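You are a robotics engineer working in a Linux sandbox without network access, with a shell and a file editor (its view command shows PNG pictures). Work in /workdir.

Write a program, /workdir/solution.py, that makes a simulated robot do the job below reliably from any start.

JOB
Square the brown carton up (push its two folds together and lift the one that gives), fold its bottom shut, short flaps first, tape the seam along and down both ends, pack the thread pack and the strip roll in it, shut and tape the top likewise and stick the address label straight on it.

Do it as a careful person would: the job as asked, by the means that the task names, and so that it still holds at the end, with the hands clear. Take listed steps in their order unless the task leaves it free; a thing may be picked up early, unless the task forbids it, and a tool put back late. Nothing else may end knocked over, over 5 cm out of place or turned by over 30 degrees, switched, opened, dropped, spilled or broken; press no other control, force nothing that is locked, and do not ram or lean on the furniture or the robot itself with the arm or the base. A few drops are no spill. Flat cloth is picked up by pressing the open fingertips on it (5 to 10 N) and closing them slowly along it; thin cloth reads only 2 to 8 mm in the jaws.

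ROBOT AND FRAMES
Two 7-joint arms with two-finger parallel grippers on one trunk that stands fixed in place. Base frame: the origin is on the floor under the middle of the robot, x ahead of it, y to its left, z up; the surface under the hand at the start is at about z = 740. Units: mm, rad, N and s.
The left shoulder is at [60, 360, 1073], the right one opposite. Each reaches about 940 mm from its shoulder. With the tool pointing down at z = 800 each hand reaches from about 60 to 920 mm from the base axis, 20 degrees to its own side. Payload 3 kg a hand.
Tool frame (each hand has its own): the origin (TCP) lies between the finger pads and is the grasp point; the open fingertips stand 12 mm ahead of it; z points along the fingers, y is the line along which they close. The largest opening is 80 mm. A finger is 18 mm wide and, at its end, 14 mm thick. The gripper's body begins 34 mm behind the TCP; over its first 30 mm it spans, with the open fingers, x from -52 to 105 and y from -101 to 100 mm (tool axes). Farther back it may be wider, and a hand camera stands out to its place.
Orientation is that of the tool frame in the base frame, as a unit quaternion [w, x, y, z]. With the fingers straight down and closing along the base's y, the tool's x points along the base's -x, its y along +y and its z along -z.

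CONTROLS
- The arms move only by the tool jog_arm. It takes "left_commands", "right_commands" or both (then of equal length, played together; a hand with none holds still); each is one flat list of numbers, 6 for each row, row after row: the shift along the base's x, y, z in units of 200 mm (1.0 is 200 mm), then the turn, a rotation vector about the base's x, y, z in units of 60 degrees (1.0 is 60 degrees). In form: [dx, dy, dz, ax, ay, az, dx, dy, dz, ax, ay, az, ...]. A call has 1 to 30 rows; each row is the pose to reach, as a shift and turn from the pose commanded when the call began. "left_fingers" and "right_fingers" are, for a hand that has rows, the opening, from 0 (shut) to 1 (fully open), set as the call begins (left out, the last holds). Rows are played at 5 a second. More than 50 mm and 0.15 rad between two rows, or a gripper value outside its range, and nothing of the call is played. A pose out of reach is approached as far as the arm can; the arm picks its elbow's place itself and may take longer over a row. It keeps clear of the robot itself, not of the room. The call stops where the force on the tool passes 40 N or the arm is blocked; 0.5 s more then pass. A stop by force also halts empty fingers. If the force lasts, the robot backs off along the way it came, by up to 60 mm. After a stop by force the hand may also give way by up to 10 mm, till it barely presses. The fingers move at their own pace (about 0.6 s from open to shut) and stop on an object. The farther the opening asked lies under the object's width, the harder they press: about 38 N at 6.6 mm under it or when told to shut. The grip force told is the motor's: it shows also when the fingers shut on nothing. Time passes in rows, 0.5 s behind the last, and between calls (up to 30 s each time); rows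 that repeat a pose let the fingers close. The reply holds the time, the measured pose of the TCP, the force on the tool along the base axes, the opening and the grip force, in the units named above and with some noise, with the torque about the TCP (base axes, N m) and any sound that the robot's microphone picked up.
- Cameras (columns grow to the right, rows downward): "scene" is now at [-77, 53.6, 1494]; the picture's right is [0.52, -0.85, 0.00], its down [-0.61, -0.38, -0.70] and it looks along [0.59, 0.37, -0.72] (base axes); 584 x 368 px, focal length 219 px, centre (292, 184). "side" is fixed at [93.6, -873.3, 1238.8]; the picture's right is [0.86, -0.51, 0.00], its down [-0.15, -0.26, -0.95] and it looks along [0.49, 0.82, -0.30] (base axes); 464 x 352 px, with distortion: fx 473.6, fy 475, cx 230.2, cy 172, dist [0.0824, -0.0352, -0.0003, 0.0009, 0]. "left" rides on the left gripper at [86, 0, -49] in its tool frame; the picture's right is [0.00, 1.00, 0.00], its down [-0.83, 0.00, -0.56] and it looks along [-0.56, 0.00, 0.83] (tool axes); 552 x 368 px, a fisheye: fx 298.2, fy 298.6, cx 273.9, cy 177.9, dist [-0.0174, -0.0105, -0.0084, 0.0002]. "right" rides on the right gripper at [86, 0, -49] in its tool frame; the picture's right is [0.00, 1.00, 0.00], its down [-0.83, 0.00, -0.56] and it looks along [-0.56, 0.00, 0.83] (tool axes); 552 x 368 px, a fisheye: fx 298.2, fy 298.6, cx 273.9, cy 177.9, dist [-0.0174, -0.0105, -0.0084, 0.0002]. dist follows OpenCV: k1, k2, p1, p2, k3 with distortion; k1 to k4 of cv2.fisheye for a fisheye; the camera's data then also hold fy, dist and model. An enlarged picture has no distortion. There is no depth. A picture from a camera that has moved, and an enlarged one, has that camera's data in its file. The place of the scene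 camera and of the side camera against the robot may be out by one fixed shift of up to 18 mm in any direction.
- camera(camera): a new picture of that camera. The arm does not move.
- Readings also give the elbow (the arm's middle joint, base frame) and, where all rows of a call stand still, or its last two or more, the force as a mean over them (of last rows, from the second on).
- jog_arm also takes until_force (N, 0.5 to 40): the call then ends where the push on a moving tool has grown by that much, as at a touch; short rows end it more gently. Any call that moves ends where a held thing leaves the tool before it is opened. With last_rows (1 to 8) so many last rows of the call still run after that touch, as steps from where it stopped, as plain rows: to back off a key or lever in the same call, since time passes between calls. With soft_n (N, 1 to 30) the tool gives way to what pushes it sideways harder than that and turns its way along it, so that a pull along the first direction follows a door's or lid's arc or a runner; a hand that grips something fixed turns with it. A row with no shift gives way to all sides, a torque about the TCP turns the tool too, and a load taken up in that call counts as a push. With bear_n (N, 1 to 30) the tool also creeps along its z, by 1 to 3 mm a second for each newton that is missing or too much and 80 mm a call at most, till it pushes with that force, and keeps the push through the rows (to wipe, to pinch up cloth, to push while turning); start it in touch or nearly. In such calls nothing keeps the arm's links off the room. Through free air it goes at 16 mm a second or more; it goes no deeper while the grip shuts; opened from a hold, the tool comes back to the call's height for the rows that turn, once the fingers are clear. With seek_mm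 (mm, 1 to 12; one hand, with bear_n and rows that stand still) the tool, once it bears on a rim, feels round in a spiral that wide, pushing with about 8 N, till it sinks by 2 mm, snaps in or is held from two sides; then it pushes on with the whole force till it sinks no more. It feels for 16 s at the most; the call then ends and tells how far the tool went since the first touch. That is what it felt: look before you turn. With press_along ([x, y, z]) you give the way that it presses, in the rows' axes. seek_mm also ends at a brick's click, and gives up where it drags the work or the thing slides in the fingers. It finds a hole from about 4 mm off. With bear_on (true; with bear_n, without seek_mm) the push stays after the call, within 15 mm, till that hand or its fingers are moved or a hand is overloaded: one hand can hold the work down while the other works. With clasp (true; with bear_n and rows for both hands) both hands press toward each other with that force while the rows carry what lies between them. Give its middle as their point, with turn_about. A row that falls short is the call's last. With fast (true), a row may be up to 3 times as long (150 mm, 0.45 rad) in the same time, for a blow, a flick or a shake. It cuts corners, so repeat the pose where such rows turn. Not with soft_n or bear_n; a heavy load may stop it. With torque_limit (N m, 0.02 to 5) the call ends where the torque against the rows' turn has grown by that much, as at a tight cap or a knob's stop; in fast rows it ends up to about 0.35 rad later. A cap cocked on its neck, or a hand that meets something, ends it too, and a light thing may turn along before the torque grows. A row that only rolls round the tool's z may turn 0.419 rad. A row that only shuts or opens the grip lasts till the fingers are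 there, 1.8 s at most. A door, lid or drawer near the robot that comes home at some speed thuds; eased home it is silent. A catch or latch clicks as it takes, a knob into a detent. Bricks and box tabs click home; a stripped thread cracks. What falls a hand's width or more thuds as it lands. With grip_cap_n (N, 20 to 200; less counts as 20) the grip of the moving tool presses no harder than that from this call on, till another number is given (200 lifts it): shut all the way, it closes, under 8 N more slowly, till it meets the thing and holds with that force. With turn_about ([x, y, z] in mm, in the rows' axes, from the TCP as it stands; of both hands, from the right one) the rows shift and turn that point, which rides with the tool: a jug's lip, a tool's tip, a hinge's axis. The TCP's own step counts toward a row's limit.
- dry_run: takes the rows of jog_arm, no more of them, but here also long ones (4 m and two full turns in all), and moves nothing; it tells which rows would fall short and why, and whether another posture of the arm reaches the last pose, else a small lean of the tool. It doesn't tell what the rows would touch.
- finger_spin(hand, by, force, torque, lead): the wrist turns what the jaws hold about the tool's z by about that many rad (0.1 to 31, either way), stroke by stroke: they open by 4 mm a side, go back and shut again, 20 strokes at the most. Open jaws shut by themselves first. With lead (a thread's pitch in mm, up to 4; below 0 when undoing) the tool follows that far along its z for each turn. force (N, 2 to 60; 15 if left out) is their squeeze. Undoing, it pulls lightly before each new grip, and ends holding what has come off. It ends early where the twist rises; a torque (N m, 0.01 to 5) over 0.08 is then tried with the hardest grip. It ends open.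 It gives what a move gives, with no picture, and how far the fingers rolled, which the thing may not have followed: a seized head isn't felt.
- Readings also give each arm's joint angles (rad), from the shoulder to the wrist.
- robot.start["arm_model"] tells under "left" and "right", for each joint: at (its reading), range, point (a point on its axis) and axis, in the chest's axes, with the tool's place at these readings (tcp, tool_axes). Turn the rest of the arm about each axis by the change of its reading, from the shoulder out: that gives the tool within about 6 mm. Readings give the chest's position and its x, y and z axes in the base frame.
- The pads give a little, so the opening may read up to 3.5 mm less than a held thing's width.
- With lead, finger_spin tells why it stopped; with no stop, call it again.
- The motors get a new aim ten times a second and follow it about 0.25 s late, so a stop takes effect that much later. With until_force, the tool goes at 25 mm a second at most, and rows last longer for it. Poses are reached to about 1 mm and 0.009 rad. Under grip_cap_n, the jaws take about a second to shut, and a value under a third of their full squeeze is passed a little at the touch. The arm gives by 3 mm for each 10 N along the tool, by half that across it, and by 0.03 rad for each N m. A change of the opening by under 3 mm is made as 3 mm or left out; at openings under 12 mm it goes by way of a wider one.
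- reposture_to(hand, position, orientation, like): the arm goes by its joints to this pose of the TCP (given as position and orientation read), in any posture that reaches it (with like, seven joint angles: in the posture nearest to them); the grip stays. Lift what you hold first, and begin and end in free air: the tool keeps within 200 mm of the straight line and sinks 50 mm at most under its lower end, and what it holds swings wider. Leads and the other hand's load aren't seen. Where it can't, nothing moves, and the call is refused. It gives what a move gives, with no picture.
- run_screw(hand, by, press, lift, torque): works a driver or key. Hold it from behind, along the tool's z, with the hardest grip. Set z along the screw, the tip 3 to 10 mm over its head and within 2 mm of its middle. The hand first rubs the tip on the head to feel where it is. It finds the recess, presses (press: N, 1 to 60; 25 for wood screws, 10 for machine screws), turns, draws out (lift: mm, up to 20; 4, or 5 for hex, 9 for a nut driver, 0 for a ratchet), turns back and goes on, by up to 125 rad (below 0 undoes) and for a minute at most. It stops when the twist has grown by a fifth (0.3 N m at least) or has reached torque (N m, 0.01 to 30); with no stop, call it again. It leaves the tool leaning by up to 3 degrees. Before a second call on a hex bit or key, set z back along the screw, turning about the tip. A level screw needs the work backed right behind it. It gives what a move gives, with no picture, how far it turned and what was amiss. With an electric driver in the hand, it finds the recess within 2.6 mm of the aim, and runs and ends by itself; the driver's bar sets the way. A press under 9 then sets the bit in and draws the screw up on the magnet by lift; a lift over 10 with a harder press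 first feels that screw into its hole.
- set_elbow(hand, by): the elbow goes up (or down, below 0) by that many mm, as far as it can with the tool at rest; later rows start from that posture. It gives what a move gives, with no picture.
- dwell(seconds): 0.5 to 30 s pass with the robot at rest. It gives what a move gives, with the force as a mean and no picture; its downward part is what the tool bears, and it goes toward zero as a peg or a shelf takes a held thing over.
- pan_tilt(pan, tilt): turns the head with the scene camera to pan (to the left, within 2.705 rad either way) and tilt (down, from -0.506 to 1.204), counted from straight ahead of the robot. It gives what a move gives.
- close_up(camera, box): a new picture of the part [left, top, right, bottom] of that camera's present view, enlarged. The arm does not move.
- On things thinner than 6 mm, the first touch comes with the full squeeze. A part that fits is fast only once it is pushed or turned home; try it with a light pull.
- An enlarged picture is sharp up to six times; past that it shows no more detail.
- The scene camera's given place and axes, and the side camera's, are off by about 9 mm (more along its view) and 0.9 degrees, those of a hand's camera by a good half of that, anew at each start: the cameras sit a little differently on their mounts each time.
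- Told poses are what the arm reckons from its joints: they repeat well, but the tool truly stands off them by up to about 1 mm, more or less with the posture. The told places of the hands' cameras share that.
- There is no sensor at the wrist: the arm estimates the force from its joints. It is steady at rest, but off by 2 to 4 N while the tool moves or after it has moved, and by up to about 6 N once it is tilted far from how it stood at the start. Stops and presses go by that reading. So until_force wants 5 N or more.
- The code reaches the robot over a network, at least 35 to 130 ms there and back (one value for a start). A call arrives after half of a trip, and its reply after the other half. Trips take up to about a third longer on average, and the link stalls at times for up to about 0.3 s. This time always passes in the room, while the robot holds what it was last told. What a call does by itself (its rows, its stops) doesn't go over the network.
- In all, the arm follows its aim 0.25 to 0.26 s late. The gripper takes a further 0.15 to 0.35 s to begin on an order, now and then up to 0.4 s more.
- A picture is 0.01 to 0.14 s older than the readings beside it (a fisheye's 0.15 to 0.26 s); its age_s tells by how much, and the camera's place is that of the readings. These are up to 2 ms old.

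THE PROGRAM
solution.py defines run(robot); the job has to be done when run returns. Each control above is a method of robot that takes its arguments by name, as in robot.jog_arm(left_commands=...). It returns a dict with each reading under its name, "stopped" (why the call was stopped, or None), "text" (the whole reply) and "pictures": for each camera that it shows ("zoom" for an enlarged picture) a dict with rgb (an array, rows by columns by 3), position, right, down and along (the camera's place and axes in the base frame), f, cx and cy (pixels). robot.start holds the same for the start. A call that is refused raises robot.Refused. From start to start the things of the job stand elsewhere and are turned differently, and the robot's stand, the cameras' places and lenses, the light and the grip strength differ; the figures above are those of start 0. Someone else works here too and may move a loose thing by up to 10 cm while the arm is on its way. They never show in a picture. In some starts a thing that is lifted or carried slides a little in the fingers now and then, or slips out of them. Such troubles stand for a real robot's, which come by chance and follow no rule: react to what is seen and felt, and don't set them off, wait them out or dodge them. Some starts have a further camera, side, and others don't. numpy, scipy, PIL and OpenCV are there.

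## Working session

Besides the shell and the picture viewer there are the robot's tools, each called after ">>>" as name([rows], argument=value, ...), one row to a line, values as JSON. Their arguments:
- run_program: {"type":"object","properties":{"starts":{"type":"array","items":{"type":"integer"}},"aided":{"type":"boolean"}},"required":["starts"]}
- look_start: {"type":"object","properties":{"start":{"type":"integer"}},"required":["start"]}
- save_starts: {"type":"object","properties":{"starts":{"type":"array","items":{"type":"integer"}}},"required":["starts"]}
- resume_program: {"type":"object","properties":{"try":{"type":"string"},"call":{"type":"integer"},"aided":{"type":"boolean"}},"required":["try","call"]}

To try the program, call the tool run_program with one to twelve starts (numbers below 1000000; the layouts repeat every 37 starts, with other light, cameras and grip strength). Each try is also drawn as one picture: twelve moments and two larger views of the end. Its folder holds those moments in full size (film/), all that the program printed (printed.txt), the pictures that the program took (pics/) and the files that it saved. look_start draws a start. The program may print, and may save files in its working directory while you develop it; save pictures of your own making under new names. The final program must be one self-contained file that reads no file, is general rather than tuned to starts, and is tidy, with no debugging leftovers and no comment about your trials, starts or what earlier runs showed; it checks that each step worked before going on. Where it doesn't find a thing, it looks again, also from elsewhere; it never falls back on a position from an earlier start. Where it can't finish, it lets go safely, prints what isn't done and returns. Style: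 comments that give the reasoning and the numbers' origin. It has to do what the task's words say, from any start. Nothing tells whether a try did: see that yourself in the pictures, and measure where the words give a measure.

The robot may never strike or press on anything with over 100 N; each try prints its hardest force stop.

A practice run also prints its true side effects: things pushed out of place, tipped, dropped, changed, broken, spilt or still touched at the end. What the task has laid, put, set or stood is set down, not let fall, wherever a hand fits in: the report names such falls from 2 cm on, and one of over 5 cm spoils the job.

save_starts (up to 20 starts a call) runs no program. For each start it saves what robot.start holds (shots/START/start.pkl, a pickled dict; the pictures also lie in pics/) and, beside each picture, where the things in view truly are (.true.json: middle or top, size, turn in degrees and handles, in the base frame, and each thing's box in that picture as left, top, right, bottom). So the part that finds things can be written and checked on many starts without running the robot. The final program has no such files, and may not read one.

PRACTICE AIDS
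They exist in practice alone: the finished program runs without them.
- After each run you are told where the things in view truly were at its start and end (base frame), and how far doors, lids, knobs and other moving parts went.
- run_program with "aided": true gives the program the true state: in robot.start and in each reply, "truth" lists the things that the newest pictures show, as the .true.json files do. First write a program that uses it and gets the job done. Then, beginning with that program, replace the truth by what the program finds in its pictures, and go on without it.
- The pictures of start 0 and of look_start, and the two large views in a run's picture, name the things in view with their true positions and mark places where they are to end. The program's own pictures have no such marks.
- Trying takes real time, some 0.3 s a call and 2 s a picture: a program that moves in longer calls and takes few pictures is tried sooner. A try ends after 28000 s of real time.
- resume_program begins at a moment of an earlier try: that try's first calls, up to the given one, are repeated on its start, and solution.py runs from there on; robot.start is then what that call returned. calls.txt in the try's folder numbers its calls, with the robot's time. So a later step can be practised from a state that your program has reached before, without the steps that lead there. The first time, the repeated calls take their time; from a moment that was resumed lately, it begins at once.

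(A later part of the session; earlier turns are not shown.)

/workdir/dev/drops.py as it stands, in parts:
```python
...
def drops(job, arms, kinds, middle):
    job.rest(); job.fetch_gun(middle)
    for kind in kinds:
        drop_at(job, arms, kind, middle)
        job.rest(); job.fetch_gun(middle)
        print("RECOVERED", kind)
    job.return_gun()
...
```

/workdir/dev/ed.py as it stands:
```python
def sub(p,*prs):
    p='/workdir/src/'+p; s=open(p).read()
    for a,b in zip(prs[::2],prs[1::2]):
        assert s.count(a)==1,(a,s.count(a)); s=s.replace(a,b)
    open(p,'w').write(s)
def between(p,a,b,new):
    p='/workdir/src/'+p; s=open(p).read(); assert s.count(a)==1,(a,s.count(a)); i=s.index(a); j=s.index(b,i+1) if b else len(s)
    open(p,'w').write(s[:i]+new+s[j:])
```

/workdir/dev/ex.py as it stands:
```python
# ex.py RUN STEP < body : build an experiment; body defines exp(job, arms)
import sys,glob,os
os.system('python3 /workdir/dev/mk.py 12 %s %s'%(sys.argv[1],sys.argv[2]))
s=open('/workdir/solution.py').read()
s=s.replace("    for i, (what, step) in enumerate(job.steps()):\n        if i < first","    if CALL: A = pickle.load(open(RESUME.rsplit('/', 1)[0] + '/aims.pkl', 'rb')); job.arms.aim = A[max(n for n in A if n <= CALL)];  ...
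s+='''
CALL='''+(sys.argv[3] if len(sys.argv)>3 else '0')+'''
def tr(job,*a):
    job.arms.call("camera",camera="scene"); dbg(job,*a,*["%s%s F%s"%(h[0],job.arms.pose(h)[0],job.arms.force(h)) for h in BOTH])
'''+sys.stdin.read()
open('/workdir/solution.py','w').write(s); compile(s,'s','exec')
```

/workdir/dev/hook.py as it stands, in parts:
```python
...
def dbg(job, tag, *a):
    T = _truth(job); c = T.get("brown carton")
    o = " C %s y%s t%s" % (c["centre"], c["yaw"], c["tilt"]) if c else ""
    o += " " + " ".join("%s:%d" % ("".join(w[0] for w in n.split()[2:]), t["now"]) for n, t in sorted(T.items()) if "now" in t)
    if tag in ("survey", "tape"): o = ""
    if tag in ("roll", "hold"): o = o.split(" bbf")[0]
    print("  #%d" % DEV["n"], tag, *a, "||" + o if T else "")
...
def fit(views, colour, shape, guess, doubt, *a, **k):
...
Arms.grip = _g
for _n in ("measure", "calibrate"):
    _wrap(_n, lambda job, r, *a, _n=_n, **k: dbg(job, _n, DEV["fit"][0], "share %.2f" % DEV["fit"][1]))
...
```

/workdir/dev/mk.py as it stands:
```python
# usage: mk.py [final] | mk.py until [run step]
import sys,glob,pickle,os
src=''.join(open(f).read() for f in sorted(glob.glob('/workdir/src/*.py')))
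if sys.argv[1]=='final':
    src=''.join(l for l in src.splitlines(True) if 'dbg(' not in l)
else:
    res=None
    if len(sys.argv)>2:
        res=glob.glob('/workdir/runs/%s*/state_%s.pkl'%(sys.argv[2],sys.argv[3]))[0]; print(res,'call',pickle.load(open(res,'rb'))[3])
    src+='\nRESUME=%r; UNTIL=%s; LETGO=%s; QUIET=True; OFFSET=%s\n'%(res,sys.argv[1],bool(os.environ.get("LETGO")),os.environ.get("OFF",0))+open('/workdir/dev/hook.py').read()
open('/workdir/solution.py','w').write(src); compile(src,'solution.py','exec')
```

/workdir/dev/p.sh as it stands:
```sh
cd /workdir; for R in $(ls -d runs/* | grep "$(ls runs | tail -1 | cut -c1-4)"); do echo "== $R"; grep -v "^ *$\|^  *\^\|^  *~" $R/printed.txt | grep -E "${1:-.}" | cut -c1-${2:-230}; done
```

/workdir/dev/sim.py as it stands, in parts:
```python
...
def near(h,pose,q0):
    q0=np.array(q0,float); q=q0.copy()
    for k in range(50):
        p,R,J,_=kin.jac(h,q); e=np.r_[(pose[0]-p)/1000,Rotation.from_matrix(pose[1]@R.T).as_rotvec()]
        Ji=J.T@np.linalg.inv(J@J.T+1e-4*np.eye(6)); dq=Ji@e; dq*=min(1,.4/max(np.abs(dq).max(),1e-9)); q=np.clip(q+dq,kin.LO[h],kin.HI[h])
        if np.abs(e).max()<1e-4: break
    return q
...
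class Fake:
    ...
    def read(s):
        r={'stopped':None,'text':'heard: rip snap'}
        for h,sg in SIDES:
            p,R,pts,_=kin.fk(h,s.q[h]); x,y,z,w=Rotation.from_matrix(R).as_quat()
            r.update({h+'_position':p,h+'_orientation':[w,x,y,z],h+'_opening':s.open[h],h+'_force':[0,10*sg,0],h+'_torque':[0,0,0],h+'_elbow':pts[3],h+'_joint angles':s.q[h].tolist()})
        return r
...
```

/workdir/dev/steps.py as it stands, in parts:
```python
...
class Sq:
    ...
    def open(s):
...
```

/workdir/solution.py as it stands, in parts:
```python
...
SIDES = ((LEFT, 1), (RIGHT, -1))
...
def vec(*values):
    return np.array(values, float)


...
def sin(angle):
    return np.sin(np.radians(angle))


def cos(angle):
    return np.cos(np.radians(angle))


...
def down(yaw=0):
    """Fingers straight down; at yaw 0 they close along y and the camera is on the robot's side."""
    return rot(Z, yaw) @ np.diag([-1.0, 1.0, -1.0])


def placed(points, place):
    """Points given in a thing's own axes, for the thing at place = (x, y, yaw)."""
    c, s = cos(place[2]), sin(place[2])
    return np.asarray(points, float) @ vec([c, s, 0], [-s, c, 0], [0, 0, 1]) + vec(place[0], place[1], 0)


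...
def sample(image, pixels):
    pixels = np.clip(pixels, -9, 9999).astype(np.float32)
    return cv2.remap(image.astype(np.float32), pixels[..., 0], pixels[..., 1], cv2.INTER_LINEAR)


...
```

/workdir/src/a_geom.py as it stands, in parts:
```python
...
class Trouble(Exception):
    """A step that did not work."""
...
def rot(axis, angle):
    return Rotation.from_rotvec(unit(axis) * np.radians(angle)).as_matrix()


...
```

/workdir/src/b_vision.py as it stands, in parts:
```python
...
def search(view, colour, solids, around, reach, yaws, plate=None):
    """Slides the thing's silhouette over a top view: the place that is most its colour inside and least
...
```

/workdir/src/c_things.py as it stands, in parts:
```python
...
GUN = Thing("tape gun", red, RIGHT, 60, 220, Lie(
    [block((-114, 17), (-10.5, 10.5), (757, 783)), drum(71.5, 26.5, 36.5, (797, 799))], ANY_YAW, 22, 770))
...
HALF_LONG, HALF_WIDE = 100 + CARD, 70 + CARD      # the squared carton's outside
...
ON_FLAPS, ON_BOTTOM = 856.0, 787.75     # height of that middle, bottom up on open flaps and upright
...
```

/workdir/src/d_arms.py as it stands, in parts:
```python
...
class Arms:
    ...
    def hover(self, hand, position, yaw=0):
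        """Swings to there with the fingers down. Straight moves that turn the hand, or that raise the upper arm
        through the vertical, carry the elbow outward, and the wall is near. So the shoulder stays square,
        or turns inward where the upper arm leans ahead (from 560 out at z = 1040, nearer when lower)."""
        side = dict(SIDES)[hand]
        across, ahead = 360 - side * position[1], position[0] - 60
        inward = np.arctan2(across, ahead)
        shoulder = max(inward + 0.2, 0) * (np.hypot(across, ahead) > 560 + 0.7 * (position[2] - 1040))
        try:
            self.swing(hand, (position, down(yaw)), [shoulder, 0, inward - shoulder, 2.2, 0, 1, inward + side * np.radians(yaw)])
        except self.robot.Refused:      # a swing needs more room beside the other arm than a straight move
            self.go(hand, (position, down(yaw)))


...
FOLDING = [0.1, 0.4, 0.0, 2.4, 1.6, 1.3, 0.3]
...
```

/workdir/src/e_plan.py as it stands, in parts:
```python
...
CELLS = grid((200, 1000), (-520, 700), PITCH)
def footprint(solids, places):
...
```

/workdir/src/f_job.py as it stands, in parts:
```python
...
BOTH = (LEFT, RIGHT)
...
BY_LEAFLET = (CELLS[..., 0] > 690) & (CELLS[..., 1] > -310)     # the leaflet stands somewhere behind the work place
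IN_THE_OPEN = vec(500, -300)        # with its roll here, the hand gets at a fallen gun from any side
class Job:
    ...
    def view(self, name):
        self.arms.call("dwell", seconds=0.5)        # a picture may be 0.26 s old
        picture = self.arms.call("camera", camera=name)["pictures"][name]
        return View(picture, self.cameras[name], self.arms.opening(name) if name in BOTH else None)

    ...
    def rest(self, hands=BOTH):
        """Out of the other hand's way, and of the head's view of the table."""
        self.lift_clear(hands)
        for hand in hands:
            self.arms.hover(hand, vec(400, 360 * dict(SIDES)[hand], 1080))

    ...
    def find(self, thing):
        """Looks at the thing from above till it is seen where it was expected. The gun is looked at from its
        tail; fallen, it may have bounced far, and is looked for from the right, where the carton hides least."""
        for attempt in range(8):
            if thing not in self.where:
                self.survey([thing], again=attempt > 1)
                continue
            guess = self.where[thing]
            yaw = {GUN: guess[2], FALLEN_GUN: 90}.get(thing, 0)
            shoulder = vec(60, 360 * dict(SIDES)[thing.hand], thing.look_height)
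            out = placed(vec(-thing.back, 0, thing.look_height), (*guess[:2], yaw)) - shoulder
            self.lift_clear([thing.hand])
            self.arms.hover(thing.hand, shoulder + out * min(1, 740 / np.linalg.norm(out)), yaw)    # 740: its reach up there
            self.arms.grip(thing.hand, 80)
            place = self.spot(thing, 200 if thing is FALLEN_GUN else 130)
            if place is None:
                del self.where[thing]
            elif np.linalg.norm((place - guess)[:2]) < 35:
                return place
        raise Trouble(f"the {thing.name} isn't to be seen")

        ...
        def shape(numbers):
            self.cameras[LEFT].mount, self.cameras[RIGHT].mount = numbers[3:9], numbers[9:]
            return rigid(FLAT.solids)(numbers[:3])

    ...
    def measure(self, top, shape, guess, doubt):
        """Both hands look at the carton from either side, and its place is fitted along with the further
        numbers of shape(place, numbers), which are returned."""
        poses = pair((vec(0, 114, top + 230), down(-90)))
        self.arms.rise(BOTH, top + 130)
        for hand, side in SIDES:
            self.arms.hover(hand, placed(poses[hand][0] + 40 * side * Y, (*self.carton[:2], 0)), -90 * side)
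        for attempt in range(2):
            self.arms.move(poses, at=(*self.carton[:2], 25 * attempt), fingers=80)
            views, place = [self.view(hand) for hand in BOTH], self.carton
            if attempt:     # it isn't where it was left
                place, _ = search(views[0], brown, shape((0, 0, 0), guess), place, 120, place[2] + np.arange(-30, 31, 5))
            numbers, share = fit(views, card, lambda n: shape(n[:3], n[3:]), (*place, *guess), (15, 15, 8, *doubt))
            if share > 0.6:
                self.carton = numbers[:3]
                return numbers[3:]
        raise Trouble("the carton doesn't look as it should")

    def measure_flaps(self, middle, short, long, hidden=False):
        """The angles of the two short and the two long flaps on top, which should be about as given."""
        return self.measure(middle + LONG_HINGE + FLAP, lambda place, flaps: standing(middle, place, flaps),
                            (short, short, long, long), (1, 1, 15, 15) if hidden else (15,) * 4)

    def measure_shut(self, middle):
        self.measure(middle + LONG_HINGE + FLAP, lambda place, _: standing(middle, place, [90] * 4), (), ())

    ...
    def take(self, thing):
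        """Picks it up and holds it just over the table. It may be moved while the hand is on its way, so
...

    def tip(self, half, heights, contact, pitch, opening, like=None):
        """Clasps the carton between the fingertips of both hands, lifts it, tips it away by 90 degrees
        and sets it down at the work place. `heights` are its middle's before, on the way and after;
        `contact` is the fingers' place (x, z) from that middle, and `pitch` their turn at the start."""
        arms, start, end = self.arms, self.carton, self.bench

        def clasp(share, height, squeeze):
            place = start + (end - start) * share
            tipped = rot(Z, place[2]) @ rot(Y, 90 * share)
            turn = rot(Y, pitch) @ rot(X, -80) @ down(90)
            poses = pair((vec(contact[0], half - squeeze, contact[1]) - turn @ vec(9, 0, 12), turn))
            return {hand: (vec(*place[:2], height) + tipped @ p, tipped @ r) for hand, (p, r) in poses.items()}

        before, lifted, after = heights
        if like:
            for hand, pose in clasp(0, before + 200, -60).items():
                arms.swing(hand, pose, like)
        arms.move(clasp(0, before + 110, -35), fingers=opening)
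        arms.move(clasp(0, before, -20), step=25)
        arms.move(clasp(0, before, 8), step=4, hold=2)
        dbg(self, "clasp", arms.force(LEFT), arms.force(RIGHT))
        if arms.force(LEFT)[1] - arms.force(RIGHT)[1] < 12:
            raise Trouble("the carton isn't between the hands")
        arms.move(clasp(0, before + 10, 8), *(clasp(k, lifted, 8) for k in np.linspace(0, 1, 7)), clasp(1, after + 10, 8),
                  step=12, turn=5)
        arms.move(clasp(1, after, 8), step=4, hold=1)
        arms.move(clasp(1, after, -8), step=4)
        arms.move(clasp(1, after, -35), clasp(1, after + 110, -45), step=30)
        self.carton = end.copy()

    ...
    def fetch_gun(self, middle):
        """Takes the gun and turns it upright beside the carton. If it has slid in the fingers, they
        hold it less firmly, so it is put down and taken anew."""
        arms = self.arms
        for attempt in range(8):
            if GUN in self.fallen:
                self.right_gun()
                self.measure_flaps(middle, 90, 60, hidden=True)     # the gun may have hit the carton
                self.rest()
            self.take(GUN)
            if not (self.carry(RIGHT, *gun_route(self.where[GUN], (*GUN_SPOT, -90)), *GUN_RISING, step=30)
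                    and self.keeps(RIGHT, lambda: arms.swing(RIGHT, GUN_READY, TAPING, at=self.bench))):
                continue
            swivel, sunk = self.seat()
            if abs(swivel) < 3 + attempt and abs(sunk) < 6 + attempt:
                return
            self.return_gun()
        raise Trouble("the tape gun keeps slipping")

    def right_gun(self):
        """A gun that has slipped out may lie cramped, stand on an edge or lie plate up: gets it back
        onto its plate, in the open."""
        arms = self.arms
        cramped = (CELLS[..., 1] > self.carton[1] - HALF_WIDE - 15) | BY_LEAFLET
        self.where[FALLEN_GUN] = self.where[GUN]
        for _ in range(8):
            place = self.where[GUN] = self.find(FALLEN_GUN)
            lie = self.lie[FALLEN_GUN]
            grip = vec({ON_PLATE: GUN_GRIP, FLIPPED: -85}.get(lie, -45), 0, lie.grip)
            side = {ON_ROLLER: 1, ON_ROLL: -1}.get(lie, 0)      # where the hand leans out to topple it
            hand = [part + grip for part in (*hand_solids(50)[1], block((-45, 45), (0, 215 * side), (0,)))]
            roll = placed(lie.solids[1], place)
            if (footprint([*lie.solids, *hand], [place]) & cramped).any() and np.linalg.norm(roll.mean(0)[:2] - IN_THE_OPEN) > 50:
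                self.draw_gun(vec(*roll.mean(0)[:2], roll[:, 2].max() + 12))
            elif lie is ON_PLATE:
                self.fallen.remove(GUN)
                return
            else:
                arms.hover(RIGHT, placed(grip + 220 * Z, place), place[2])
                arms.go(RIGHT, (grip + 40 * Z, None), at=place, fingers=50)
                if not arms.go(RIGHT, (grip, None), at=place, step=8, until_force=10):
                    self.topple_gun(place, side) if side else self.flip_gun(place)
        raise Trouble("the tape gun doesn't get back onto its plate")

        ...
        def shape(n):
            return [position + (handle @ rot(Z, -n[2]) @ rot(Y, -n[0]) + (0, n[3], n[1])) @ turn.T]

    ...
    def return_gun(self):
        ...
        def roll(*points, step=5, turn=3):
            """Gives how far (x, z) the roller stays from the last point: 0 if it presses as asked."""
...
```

>>> resume_program(try="090_start14", call=286, aided=true)

```text
start 14: the program ran to its end; ended at 864 s after 146 calls; force stops 0; side effects: swap gun is still touched; picture: runs/107_start14/film.png
truly, at the start (base frame, mm): brown carton middle [636.0, 53.0, 742.0], turned -67.0 degrees; thread pack middle [633.0, 261.0, 765.0], turned 146.0 degrees; brown carton inside top [600.0, 37.0, 813.0], turned -67.0 degrees; strip roll middle [536.0, 391.0, 765.0], turned -3.0 degrees; address label middle [789.0, 267.0, 815.0], turned -63.0 degrees; brown carton back bottom flap middle [615.0, -108.0, 751.0], turned to 0.0 degrees (shut 90.0, open 0.0); brown carton right bottom flap middle [630.0, -134.0, 744.0], turned to -0.0 degrees (shut 90.0, open 0.0); brown carton back wall middle [690.0, -76.0, 751.0], turned to 178.0 degrees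 (shut 90.0, open 0.0); brown carton front bottom flap middle [561.0, 21.0, 742.0], turned to 0.0 degrees (shut 90.0, open 0.0); brown carton left bottom flap middle [553.0, 51.0, 748.0], turned to 0.0 degrees (shut 90.0, open 0.0); brown carton right wall middle [702.0, -104.0, 744.0], turned to 2.0 degrees (shut 90.0, open 0.0); brown carton left wall middle [625.0, 80.0, 748.0], turned to 2.0 degrees (shut 90.0, open 0.0); brown carton back top flap middle [765.0, -45.0, 751.0], turned to 0.0 degrees (shut 90.0, open 0.0); brown carton right top flap middle [773.0, -74.0, 744.0], turned to -0.0 degrees (shut 90.0, open 0.0); brown carton left top flap middle [696.0, 110.0, 748.0], turned to 0.0 degrees (shut 90.0, open 0.0); brown carton front top flap middle [711.0, 84.0, 742.0], turned to 0.0 degrees (shut 90.0, open 0.0)
truly, at the end (base frame, mm): brown carton middle [332.0, 132.0, 856.0], turned -175.0 degrees; thread pack middle [656.0, 373.0, 765.0], turned 180.0 degrees; brown carton inside top [338.0, 60.0, 896.0], turned -175.0 degrees; strip roll middle [535.0, 405.0, 765.0], turned 11.0 degrees; address label middle [789.0, 267.0, 815.0], turned -63.0 degrees; red tape gun middle [561.0, -300.0, 808.0], turned -180.0 degrees; brown carton front bottom flap middle [335.0, 104.0, 925.0], turned to 49.8 degrees (shut 90.0, open 0.0); brown carton back wall middle [341.0, -12.0, 856.0], turned to 91.6 degrees (shut 90.0, open 0.0); brown carton back top flap middle [341.0, -12.0, 775.0], turned to -0.1 degrees (shut 90.0, open 0.0); brown carton left bottom flap middle [403.0, 66.0, 894.0], turned to 96.3 degrees (shut 90.0, open 0.0); brown carton back bottom flap middle [339.0, 15.0, 925.0], turned to 49.7 degrees (shut 90.0, open 0.0); orange border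 strip middle [662.0, -610.0, 751.0], turned -91.0 degrees; brown carton right bottom flap middle [271.0, 53.0, 898.0], turned to 90.0 degrees (shut 90.0, open 0.0); brown carton left top flap middle [437.0, 68.0, 779.0], turned to 1.4 degrees (shut 90.0, open 0.0); brown carton front top flap middle [332.0, 131.0, 775.0], turned to 0.7 degrees (shut 90.0, open 0.0); brown carton right wall middle [235.0, 51.0, 856.0], turned to 88.4 degrees (shut 90.0, open 0.0)
truly, parts that move: brown carton back bottom flap turns from 90 (shut) to 0 (open) degrees: 0 at the start, 0 to 49.8 on the way, 49.7 at the end; brown carton right bottom flap turns from 90 (shut) to 0 (open) degrees: -0 at the start, -0 to 90 on the way, 90 at the end; brown carton back wall turns from 90 (shut) to 0 (open) degrees: 178 at the start, 91.5 to 178 on the way, 91.6 at the end; brown carton front bottom flap turns from 90 (shut) to 0 (open) degrees: 0 at the start, 0 to 49.8 on the way, 49.8 at the end; brown carton left bottom flap turns from 90 (shut) to 0 (open) degrees: 0 at the start, 0 to 96.4 on the way, 96.3 at the end; brown carton right wall turns from 90 (shut) to 0 (open) degrees: 2 at the start, 2 to 88.5 on the way, 88.4 at the end; brown carton left wall turns from 90 (shut) to 0 (open) degrees: 2 at the start, 2 to 88.5 on the way, 88.4 at the end; brown carton back top flap turns from 90 (shut) to 0 (open) degrees: 0 at the start, -0.1 to 0 on the way, -0.1 at the end
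                                                                                                                                                                                                                                                                                                                                                                                                                                                                                                                                                                                                                                                                                                                                                                                                                                                                                                                                                                                                                                                                                                                                                                                                                                                                                                                                                                                                                                                                                                                                                                                                                                                                                                                                                                                                                                                                                                                                                                                                                                                                                                                                                                                                                                                                                                                                                                                                                                                                                                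                                                                                                END
```

```bash
cd /workdir; sh dev/p.sh . 170 | cut -d'|' -f1-3 | sed 's/ bbf.*//' | head -70
```

```text
== runs/107_start14
  #289 POSTURE right [0.55, -0.15, -0.42, 2.55, -0.09, 0.73, -3.65] [1.391, -0.429, -1.269, 2.519, -0.559, 0.841, -3.557]
route ok 235 [1.682, -0.63, -2.157, 2.272, 0.822, 1.461, 0.679]
  #295 POSTURE right [-0.37, -0.16, 0.51, 2.55, 0.11, 0.74, 2.08] [-0.888, -0.265, 1.037, 2.538, 0.326, 0.768, 2.08]
route ok -125 [-2.731, -0.653, 2.142, 2.199, 1.37, 2.248, 0.344]
  #300 POSTURE right [-0.48, 0.14, 0.41, 2.22, -0.08, 0.8, -3.65] [-1.431, 0.986, 1.555, 2.133, -1.065, 1.267, -3.395]
route ok 230 [-1.763, 1.114, 1.285, 2.327, 0.4, 1.176, 1.019]
  #312 spot tape gun [ 686.9 -424.5   14.8] lie0 tilt0 share 0.99 err [0.6 0.9 0.8]
  #316 spot tape gun [ 687.5 -425.3   14.7] lie0 tilt0 share 0.96 err [1.2 0.1 0.7]
  #324 seat [ 0.1  1.9 -0.4 -1.4] 0.92 || C [452.0, 133.0, 856.0] y-180.0 t90
DROP farlow @ 326 t=635
  #332 spot fallen tape gun [721.5  43.8 170. ] lie3 tilt90 share 0.92 err [ 2.  2. -2.]
  #336 spot fallen tape gun [720.5  42.8 170. ] lie3 tilt90 share 0.92 err [ 1.  1. -2.]
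  #341 DRAW [644.6  56.2 858.5] [2.6 1.7 4.9]
  #346 spot fallen tape gun [ 631.9 -284.4  180. ] lie3 tilt90 share 0.92 err [ 0.9  2.6 -1. ]
  #350 spot fallen tape gun [ 633.9 -285.4  180. ] lie3 tilt90 share 0.92 err [ 2.9  1.6 -1. ]
  #354 DRAW [ 556.8 -285.4  858.5] [ 1.4 -0.8 -1. ]
  #359 spot fallen tape gun [ 633.1 -292.   180. ] lie3 tilt90 share 0.92 err [ 0.1  3.  -2. ]
  #363 spot fallen tape gun [ 635.1 -293.   180. ] lie3 tilt90 share 0.92 err [ 2.1  2.  -2. ]
  #367 DRAW [ 558.  -293.   858.5] [ 0.4 -0.2 -0.3]
  #372 spot fallen tape gun [ 633.1 -298.   180. ] lie3 tilt90 share 0.92 err [3.1 3.  1. ]
  #376 spot fallen tape gun [ 632.1 -299.   180. ] lie3 tilt90 share 0.92 err [2.1 2.  1. ]
  #380 DRAW [ 555.  -299.   858.5] [1.2 0.1 0.8]
  #385 spot fallen tape gun [ 633.1 -298.   180. ] lie3 tilt90 share 0.92 err [3.1 3.  0. ]
  #389 spot fallen tape gun [ 632.1 -299.   180. ] lie3 tilt90 share 0.92 err [2.1 2.  0. ]
  #393 DRAW [ 555.  -299.   858.5] [ 0.6 -1.3  4.1]
  #398 spot fallen tape gun [ 630.1 -298.   180. ] lie3 tilt90 share 0.92 err [1.1 1.  0. ]
  #402 spot fallen tape gun [ 632.1 -299.   180. ] lie3 tilt90 share 0.92 err [3.1 0.  0. ]
  #406 DRAW [ 555.  -299.   858.5] [ 1.4 -0.3 -0.3]
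  #411 spot fallen tape gun [ 630.1 -298.   180. ] lie3 tilt90 share 0.92 err [ 2.1  2.  -1. ]
  #415 spot fallen tape gun [ 632.1 -299.   180. ] lie3 tilt90 share 0.92 err [ 4.1  1.  -1. ]
  #419 DRAW [ 555.  -299.   858.5] [-0.2 -1.1 -0.6]
  #424 spot fallen tape gun [ 630.1 -298.   180. ] lie3 tilt90 share 0.92 err [1.1 3.  0. ]
  #428 spot fallen tape gun [ 632.1 -299.   180. ] lie3 tilt90 share 0.92 err [3.1 2.  0. ]
  #432 DRAW [ 555.  -299.   858.5] [ 1.1 -0.5  2.7]
Traceback (most recent call last):
  File "solution.py", line 1829, in exp
    drops(job, arms, ['farlow', 'back', 'ready'], ON_FLAPS)
  File "solution.py", line 1814, in drops
    job.rest(); job.fetch_gun(middle)
  File "solution.py", line 1372, in fetch_gun
    self.right_gun()
  File "solution.py", line 1408, in right_gun
    raise Trouble("the tape gun doesn't get back onto its plate")
<run_path>.Trouble: the tape gun doesn't get back onto its plate
FAILED the tape gun doesn't get back onto its plate
                                                                                                                                                                          
```

View /workdir/runs/107_start14/film.png

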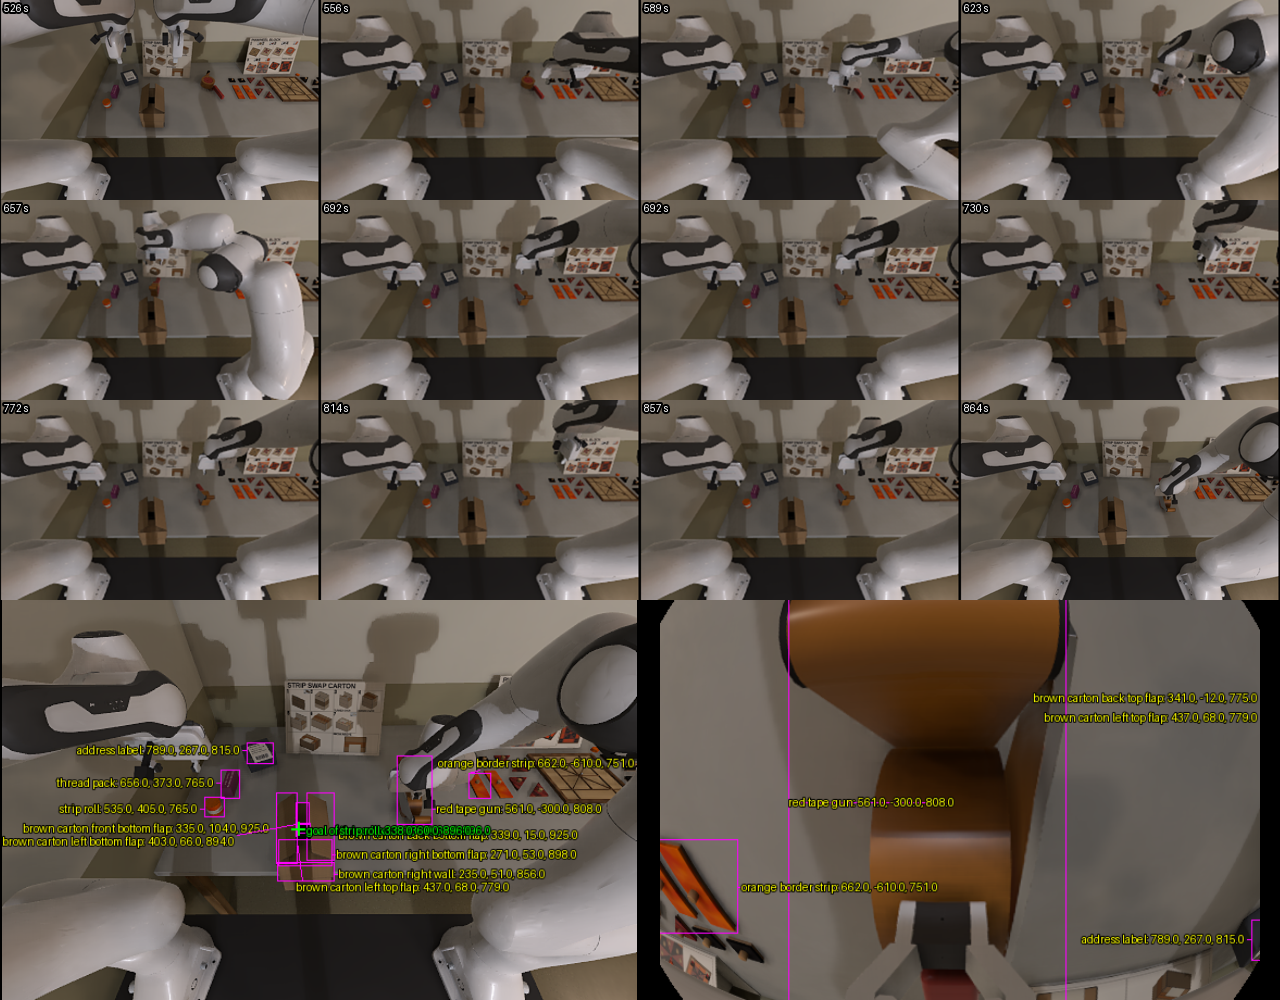

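```bash
cd /workdir; cat > /tmp/e2.py <<'E'
exec(open('dev/ed.py').read())
sub('f_job.py',
'''            views, place = [self.view(hand) for hand in BOTH], self.carton
            if attempt:     # it isn't where it was left
                place, _ = search(views[0], brown, shape((0, 0, 0), guess), place, 120, place[2] + np.arange(-30, 31, 5))
            numbers, share = fit(views, card, lambda n: shape(n[:3], n[3:]), (*place, *guess), (15, 15, 8, *doubt))
''', '''            views = [self.view(hand) for hand in BOTH]
            # It needn't be where it was left.
            found, _ = search(views[0], brown, shape((0, 0, 0), guess), self.carton, 160, self.carton[2] + np.arange(-45, 46, 5))
            numbers, share = max((fit(views, card, lambda n: shape(n[:3], n[3:]), (*place, *guess), (15, 15, 8, *doubt))
                                  for place in (self.carton, found)), key=lambda fitted: fitted[1])
            dbg(self, "measured", numbers, "%.2f" % share, "found", found - numbers[:3])
''',
'''opening, like=None):
        """Clasps the carton between the fingertips of both hands, lifts it, tips it away by 90 degrees
''', '''opening, like=None, by=90):
        """Clasps the carton between the fingertips of both hands, lifts it, tips it away `by` degrees
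''',
'rot(Y, 90 * share)', 'rot(Y, by * share)',
'''                self.measure_flaps(middle, 90, 60, hidden=True)     # the gun may have hit the carton
                self.rest()
            self.take(GUN)
''', '''                self.realign(middle)
            self.take(GUN)
''',
'''    def right_gun(self):''', '''    def realign(self, middle):
        """A falling gun may have shoved the carton off the work place: then the hands set it back."""
        for _ in range(3):
            self.measure_flaps(middle, 90, 60, hidden=True)
            self.rest()
            if np.all(np.abs(self.carton - self.bench) < (25, 25, 8)):
                return
            self.tip(HALF_WIDE, (middle, middle + 10, middle + 1), (0, 26), 0, 50, FOLDING, by=0)
        raise Trouble("the carton doesn't get back to the work place")

    def right_gun(self):''',
'''        cramped = (CELLS[..., 1] > self.carton[1] - HALF_WIDE - 15) | BY_LEAFLET
''', '''        by_carton = CELLS[..., 1] > self.carton[1] - HALF_WIDE - 15
''',
'''            if (footprint([*lie.solids, *hand], [place]) & cramped).any() and np.linalg.norm(roll.mean(0)[:2] - IN_THE_OPEN) > 50:
''', '''            cramped = by_carton | BY_LEAFLET & (np.linalg.norm(roll.mean(0)[:2] - IN_THE_OPEN) > 100)
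            if (footprint([*lie.solids, *hand], [place]) & cramped).any():
''',
'''                self.return_gun()
                self.measure_shut(middle)
''', '''                self.return_gun()
                self.measure_shut(middle)
''')
E
python3 /tmp/e2.py; sed -i 's/for _n in ("measure", "calibrate"):/for _n in ("calibrate",):/' dev/hook.py
(cat dev/drops.py; cat <<'E'
def exp(job, arms):
    try:
        drops(job, arms, ['farlow', 'back', 'ready'], ON_FLAPS)
    except (Trouble, arms.robot.Refused) as e:
        import traceback; traceback.print_exc(limit=-4, file=sys.stdout); print("FAILED", e)
    print(" "*3000, "END")
E
) | python3 dev/ex.py 090_start14 5
```

```text
/workdir/runs/090_start14/state_5.pkl call 286
```

>>> resume_program(try="090_start14", call=286, aided=true)

```text
start 14: the program ran to its end; ended at 588 s after 32 calls; force stops 0; side effects: none; picture: runs/108_start14/film.png
truly, at the start (base frame, mm): brown carton middle [636.0, 53.0, 742.0], turned -67.0 degrees; thread pack middle [633.0, 261.0, 765.0], turned 146.0 degrees; brown carton inside top [600.0, 37.0, 813.0], turned -67.0 degrees; strip roll middle [536.0, 391.0, 765.0], turned -3.0 degrees; address label middle [789.0, 267.0, 815.0], turned -63.0 degrees; brown carton back bottom flap middle [615.0, -108.0, 751.0], turned to 0.0 degrees (shut 90.0, open 0.0); brown carton right bottom flap middle [630.0, -134.0, 744.0], turned to -0.0 degrees (shut 90.0, open 0.0); brown carton back wall middle [690.0, -76.0, 751.0], turned to 178.0 degrees (shut 90.0, open 0.0); brown carton front bottom flap middle [561.0, 21.0, 742.0], turned to 0.0 degrees (shut 90.0, open 0.0); brown carton left bottom flap middle [553.0, 51.0, 748.0], turned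 to 0.0 degrees (shut 90.0, open 0.0); brown carton right wall middle [702.0, -104.0, 744.0], turned to 2.0 degrees (shut 90.0, open 0.0); brown carton left wall middle [625.0, 80.0, 748.0], turned to 2.0 degrees (shut 90.0, open 0.0); brown carton back top flap middle [765.0, -45.0, 751.0], turned to 0.0 degrees (shut 90.0, open 0.0); brown carton right top flap middle [773.0, -74.0, 744.0], turned to -0.0 degrees (shut 90.0, open 0.0); brown carton left top flap middle [696.0, 110.0, 748.0], turned to 0.0 degrees (shut 90.0, open 0.0); brown carton front top flap middle [711.0, 84.0, 742.0], turned to 0.0 degrees (shut 90.0, open 0.0)
truly, at the end (base frame, mm): brown carton middle [402.0, 135.0, 856.0], turned -174.0 degrees; thread pack middle [656.0, 373.0, 765.0], turned 180.0 degrees; brown carton inside top [409.0, 63.0, 896.0], turned -174.0 degrees; strip roll middle [535.0, 405.0, 765.0], turned 11.0 degrees; address label middle [789.0, 267.0, 815.0], turned -63.0 degrees; red tape gun middle [757.0, 103.0, 789.0], turned -165.0 degrees; brown carton left wall middle [509.0, 73.0, 856.0], turned to 88.6 degrees (shut 90.0, open 0.0); brown carton left bottom flap middle [473.0, 70.0, 894.0], turned to 96.1 degrees (shut 90.0, open 0.0); brown carton front bottom flap middle [405.0, 108.0, 925.0], turned to 49.6 degrees (shut 90.0, open 0.0); brown carton left top flap middle [508.0, 73.0, 779.0], turned to 1.1 degrees (shut 90.0, open 0.0); brown carton back bottom flap middle [410.0, 18.0, 925.0], turned to 49.6 degrees (shut 90.0, open 0.0); label feeder middle [812.0, 278.0, 777.0], turned -63.0 degrees; carton leaflet middle [981.0, -51.0, 873.0], turned -96.0 degrees; brown carton right bottom flap middle [342.0, 56.0, 898.0], turned to 89.7 degrees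 (shut 90.0, open 0.0); brown carton back wall middle [413.0, -9.0, 856.0], turned to 91.4 degrees (shut 90.0, open 0.0); brown carton front top flap middle [402.0, 134.0, 775.0], turned to 0.7 degrees (shut 90.0, open 0.0)
truly, parts that move: brown carton back bottom flap turns from 90 (shut) to 0 (open) degrees: 0 at the start, 0 to 49.8 on the way, 49.6 at the end; brown carton right bottom flap turns from 90 (shut) to 0 (open) degrees: -0 at the start, -0 to 90 on the way, 89.7 at the end; brown carton back wall turns from 90 (shut) to 0 (open) degrees: 178 at the start, 91.4 to 178 on the way, 91.4 at the end; brown carton front bottom flap turns from 90 (shut) to 0 (open) degrees: 0 at the start, 0 to 49.8 on the way, 49.6 at the end; brown carton left bottom flap turns from 90 (shut) to 0 (open) degrees: 0 at the start, 0 to 96.4 on the way, 96.1 at the end; brown carton right wall turns from 90 (shut) to 0 (open) degrees: 2 at the start, 2 to 88.6 on the way, 88.6 at the end; brown carton left wall turns from 90 (shut) to 0 (open) degrees: 2 at the start, 2 to 88.6 on the way, 88.6 at the end; brown carton back top flap turns from 90 (shut) to 0 (open) degrees: 0 at the start, -0.1 to 0 on the way, -0.1 at the end
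                                                                                                                                                                                                                                                                                                                                                                                                                                                                                                                                                                                                                                                                                                                                                                                                                                                                                                                                                                                                                                                                                                                                                                                                                                                                                                                                                                                                                                                                                                                                                                                                                                                                                                                                                                                                                                                                                                                                                                                                                                                                                                                                                                                                                                                                                                                                                                                                                                                                                                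                                                                                                END
```

```bash
cd /workdir; sh dev/p.sh . 150 | sed 's/ bbf.*//' | head -70
```

```text
== runs/108_start14
  #292 spot tape gun [ 687.  -424.5   14.8] lie0 tilt0 share 0.99 err [0.7 1.  0.8]
  #296 spot tape gun [ 687.6 -425.7   14.7] lie0 tilt0 share 0.95 err [ 1.2 -0.3  0.7]
  #304 seat [ 0.1  1.4 -0.4 -1.1] 0.90 || C [452.0, 133.0, 856.0] y-180.0 t90
  #305 jog_arm heard: thud | stopped in row 9 (right hand): the held thing left the tool; the commanded pose is now the measured one
  #306 SLIP right [ 665.2   63.  1065.7] [-0.  1.  0.] after 20.4 s
DROP farlow @ 306 t=565
  #312 spot fallen tape gun [796.2 116.  195. ] lie3 tilt90 share 0.90 err [3.3 2.5 0. ]
  #316 spot fallen tape gun [792.2 115.  195. ] lie3 tilt90 share 0.90 err [-0.7  1.5  0. ]
  REFUSED after #316 reposture_to right [717.7169090798708, 95.04231593817751, 1020.0] it found no way there; nothing moved
  #317 jog_arm right hand out of reach, approached as far as the arm can: row 11 (row 11: the arm is stretched; short by 14.0 mm and 0.122 rad)
Traceback (most recent call last):
  File "solution.py", line 1702, in _logged
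    try: r = _call(self, name, **k); DEV["n"] += 1
  File "solution.py", line 384, in call
    reply = getattr(self.robot, name)(**arguments)
Refused: it found no way there; nothing moved
During handling of the above exception, another exception occurred:
Traceback (most recent call last):
  File "solution.py", line 498, in hover
    self.go(hand, (position, down(yaw)))
  File "solution.py", line 440, in go
    return self.move(*({hand: pose} for pose in poses), **options)
  File "solution.py", line 1717, in new
    try: return old(self, *a, **k)
  File "solution.py", line 436, in move
    raise Trouble(f"the {hand} hand doesn't reach its pose")
<run_path>.Trouble: the right hand doesn't reach its pose
FAILED the right hand doesn't reach its pose
                                                                                                                                                      
```

```bash
cd /workdir; cat > /tmp/e3.py <<'E'
exec(open('dev/ed.py').read())
sub('f_job.py',
'''            shoulder = vec(60, 360 * dict(SIDES)[thing.hand], thing.look_height)
            out = placed(vec(-thing.back, 0, thing.look_height), (*guess[:2], yaw)) - shoulder
''', '',
'''shoulder + out * min(1, 740 / np.linalg.norm(out)), yaw)    # 740: its reach up there''',
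'''placed(vec(-thing.back, 0, thing.look_height), (*guess[:2], yaw)), yaw)''')
sub('d_arms.py',
'''        """Swings to there with the fingers down. Straight moves that turn the hand, or that raise the upper arm
        through the vertical, carry the elbow outward, and the wall is near. So the shoulder stays square,
        or turns inward where the upper arm leans ahead (from 560 out at z = 1040, nearer when lower)."""
        side = dict(SIDES)[hand]
        across, ahead = 360 - side * position[1], position[0] - 60
        inward = np.arctan2(across, ahead)
        shoulder = max(inward + 0.2, 0) * (np.hypot(across, ahead) > 560 + 0.7 * (position[2] - 1040))
''', '''        """Swings to there with the fingers down, or as far that way as the arm reaches at that height.
        Straight moves that turn the hand, or that raise the upper arm through the vertical, carry the elbow
        outward, and the wall is near. So the shoulder stays square, or turns inward where the upper arm
        leans ahead (from 560 out at z = 1040, nearer when lower)."""
        side, height = dict(SIDES)[hand], position[2]
        across, ahead = 360 - side * position[1], position[0] - 60
        inward = np.arctan2(across, ahead)
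        out = min(np.hypot(across, ahead), np.interp(height, (900, 1110), (800, 735)))
        position = vec(60 + out * np.cos(inward), side * (360 - out * np.sin(inward)), height)
        shoulder = max(inward + 0.2, 0) * (out > 560 + 0.7 * (height - 1040))
''')
E
python3 /tmp/e3.py
python3 dev/mk.py 4; cat dev/drops.py >> solution.py; cat >> solution.py <<'E'
def after(job, arms):
    import random
    r = random.Random(int(arms.robot.start["right_position"][0] * 10))
    kinds = r.sample(['rise0', 'rise1', 'ready', 'back', 'back2'], 3) + r.sample(['far', 'far2', 'farlow'], 1)
    r.shuffle(kinds); print("KINDS", kinds)
    drops(job, arms, kinds, ON_FLAPS)
    print("ALL RECOVERED")
E
python3 -c "compile(open('solution.py').read(),'s','exec')"
```

```text
(no output)
```

>>> run_program(starts=[1,3,6,8,11,14,18,22,24,27,30,33], aided=true)

```text
start 1: the program ran to its end; ended at 946 s after 485 calls; force stops 0; side effects: swap gun is still touched; picture: runs/109_start1/film.png
truly, at the start (base frame, mm): brown carton middle [630.0, 64.0, 742.0], turned -107.0 degrees; thread pack middle [607.0, 349.0, 765.0], turned -176.0 degrees; brown carton inside top [592.0, 75.0, 813.0], turned -107.0 degrees; strip roll middle [660.0, 248.0, 765.0], turned -144.0 degrees; address label middle [892.0, 237.0, 815.0], turned -88.0 degrees; brown carton back top flap middle [667.0, -94.0, 751.0], turned to 0.0 degrees (shut 90.0, open 0.0); brown carton back wall middle [589.0, -71.0, 751.0], turned to 178.0 degrees (shut 90.0, open 0.0); brown carton back bottom flap middle [511.0, -47.0, 751.0], turned to 0.0 degrees (shut 90.0, open 0.0); red tape gun middle [708.0, -309.0, 769.0], turned 21.0 degrees; brown carton front top flap middle [707.0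, 40.0, 742.0], turned to 0.0 degrees (shut 90.0, open 0.0); brown carton left top flap middle [712.0, 70.0, 748.0], turned to 0.0 degrees (shut 90.0, open 0.0); brown carton left wall middle [638.0, 92.0, 748.0], turned to 2.0 degrees (shut 90.0, open 0.0); brown carton front bottom flap middle [552.0, 87.0, 742.0], turned to 0.0 degrees (shut 90.0, open 0.0); brown carton left bottom flap middle [564.0, 115.0, 748.0], turned to 0.0 degrees (shut 90.0, open 0.0); carton leaflet middle [984.0, -55.0, 873.0], turned -90.0 degrees
truly, at the end (base frame, mm): brown carton middle [422.0, 133.0, 856.0], turned -176.0 degrees; thread pack middle [608.0, 349.0, 765.0], turned 90.0 degrees; brown carton inside top [427.0, 62.0, 896.0], turned -176.0 degrees; strip roll middle [672.0, 252.0, 765.0], turned -129.0 degrees; address label middle [892.0, 237.0, 815.0], turned -88.0 degrees; red tape gun middle [481.0, -217.0, 905.0], turned 92.0 degrees; brown carton back bottom flap middle [423.0, 17.0, 925.0], turned to 49.6 degrees (shut 90.0, open 0.0); brown carton front bottom flap middle [424.0, 106.0, 925.0], turned to 49.7 degrees (shut 90.0, open 0.0); brown carton back wall middle [425.0, -10.0, 856.0], turned to 92.6 degrees (shut 90.0, open 0.0); brown carton left bottom flap middle [490.0, 67.0, 895.0], turned to 94.8 degrees (shut 90.0, open 0.0); brown carton back top flap middle [425.0, -10.0, 775.0], turned to 0.3 degrees (shut 90.0, open 0.0); brown carton right bottom flap middle [357.0, 55.0, 897.0], turned to 91.7 degrees (shut 90.0, open 0.0); brown carton left wall middle [525.0, 68.0, 856.0], turned to 87.4 degrees (shut 90.0, open 0.0); brown carton front top flap middle [422.0, 133.0, 775.0], turned to 0.7 degrees (shut 90.0, open 0.0); brown carton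 right wall middle [322.0, 54.0, 856.0], turned to 87.4 degrees (shut 90.0, open 0.0); brown carton left top flap middle [525.0, 68.0, 779.0], turned to 0.1 degrees (shut 90.0, open 0.0)
truly, parts that move: brown carton back top flap turns from 90 (shut) to 0 (open) degrees: 0 at the start, 0 to 0.5 on the way, 0.3 at the end; brown carton back wall turns from 90 (shut) to 0 (open) degrees: 178 at the start, 45.9 to 178 on the way, 92.6 at the end; brown carton back bottom flap turns from 90 (shut) to 0 (open) degrees: 0 at the start, 0 to 90.4 on the way, 49.6 at the end; brown carton front top flap turns from 90 (shut) to 0 (open) degrees: 0 at the start, 0 to 0.8 on the way, 0.7 at the end; brown carton left top flap turns from 90 (shut) to 0 (open) degrees: 0 at the start, 0 to 0.1 on the way, 0.1 at the end; brown carton left wall turns from 90 (shut) to 0 (open) degrees: 2 at the start, 2 to 134.1 on the way, 87.4 at the end; brown carton front bottom flap turns from 90 (shut) to 0 (open) degrees: 0 at the start, 0 to 90.3 on the way, 49.7 at the end; brown carton left bottom flap turns from 90 (shut) to 0 (open) degrees: 0 at the start, 0 to 168.4 on the way, 94.8 at the end
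                                                                                                                                                                                                                                                                                                                                                                                                                                                                                                                                                                                                                                                                                                                                                                                                                                                                                                                                                                                                                                                                                                                                                                                                                                                                                                                                                                                                                                                                                                                                                                                                                                                                                                                                                                                                                                                                                                                                                                                                                                                                                                                                                                                                                                                                                                                                                                                                                                                                                                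                                                                                   END @ 485 ey 375

start 3: the program ran to its end; ended at 596 s after 310 calls; force stops 1, the hardest at 40 N; side effects: swap gun is still touched; picture: runs/109_start3/film.png
truly, at the start (base frame, mm): brown carton middle [644.0, 91.0, 742.0], turned -67.0 degrees; thread pack middle [578.0, 353.0, 765.0], turned 93.0 degrees; brown carton inside top [608.0, 76.0, 813.0], turned -67.0 degrees; strip roll middle [729.0, 386.0, 765.0], turned -108.0 degrees; address label middle [921.0, 322.0, 815.0], turned -112.0 degrees; brown carton back bottom flap middle [624.0, -69.0, 751.0], turned to 0.0 degrees (shut 90.0, open 0.0); brown carton front bottom flap middle [569.0, 59.0, 742.0], turned to 0.0 degrees (shut 90.0, open 0.0); brown carton left bottom flap middle [561.0, 88.0, 748.0], turned to 0.0 degrees (shut 90.0, open 0.0); brown carton right bottom flap middle [640.0, -96.0, 744.0], turned to -0.0 degrees (shut 90.0, open 0.0); brown carton back wall middle [699.0, -38.0, 751.0], turned to 178.0 degrees (shut 90.0, open 0.0); brown carton left wall middle [632.0, 119.0, 748.0], turned to 2.0 degrees (shut 90.0, open 0.0); brown carton back top flap middle [774.0, -6.0, 751.0], turned to 0.0 degrees (shut 90.0, open 0.0); brown carton left top flap middle [704.0, 149.0, 748.0], turned to 0.0 degrees (shut 90.0, open 0.0); brown carton front top flap middle [719.0, 123.0, 742.0], turned to 0.0 degrees (shut 90.0, open 0.0)
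truly, at the end (base frame, mm): brown carton middle [451.0, 132.0, 856.0], turned 180.0 degrees; thread pack middle [559.0, 396.0, 765.0], turned -180.0 degrees; brown carton inside top [451.0, 60.0, 896.0], turned 180.0 degrees; strip roll middle [729.0, 386.0, 765.0], turned -108.0 degrees; address label middle [921.0, 322.0, 815.0], turned -112.0 degrees; red tape gun middle [588.0, -157.0, 827.0], turned 168.0 degrees; brown carton back wall middle [450.0, -12.0, 856.0], turned to 90.8 degrees (shut 90.0, open 0.0); brown carton left wall middle [552.0, 60.0, 856.0], turned to 89.2 degrees (shut 90.0, open 0.0); brown carton back bottom flap middle [450.0, 15.0, 925.0], turned to 49.8 degrees (shut 90.0, open 0.0); brown carton left bottom flap middle [517.0, 60.0, 895.0], turned to 95.2 degrees (shut 90.0, open 0.0); brown carton back top flap middle [450.0, -11.0, 775.0], turned to 0.5 degrees (shut 90.0, open 0.0); brown carton left top flap middle [552.0, 60.0, 779.0], turned to 0.1 degrees (shut 90.0, open 0.0); brown carton front bottom flap middle [451.0, 105.0, 925.0], turned to 50.0 degrees (shut 90.0, open 0.0); brown carton right bottom flap middle [384.0, 60.0, 898.0], turned to 91.1 degrees (shut 90.0, open 0.0); brown carton right wall middle [349.0, 60.0, 856.0], turned to 89.2 degrees (shut 90.0, open 0.0); brown carton front top flap middle [451.0, 132.0, 775.0], turned to 0.3 degrees (shut 90.0, open 0.0)
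truly, parts that move: brown carton back bottom flap turns from 90 (shut) to 0 (open) degrees: 0 at the start, -0.1 to 90.3 on the way, 49.8 at the end; brown carton front bottom flap turns from 90 (shut) to 0 (open) degrees: 0 at the start, 0 to 90.4 on the way, 50 at the end; brown carton left bottom flap turns from 90 (shut) to 0 (open) degrees: 0 at the start, 0 to 169 on the way, 95.2 at the end; brown carton right bottom flap turns from 90 (shut) to 0 (open) degrees: -0 at the start, -0 to 162.2 on the way, 91.1 at the end; brown carton back wall turns from 90 (shut) to 0 (open) degrees: 178 at the start, 45.4 to 178 on the way, 90.8 at the end; brown carton left wall turns from 90 (shut) to 0 (open) degrees: 2 at the start, 2 to 134.6 on the way, 89.2 at the end; brown carton back top flap turns from 90 (shut) to 0 (open) degrees: 0 at the start, -0.1 to 0.5 on the way, 0.5 at the end; brown carton left top flap turns from 90 (shut) to 0 (open) degrees: 0 at the start, 0 to 0.1 on the way, 0.1 at the end
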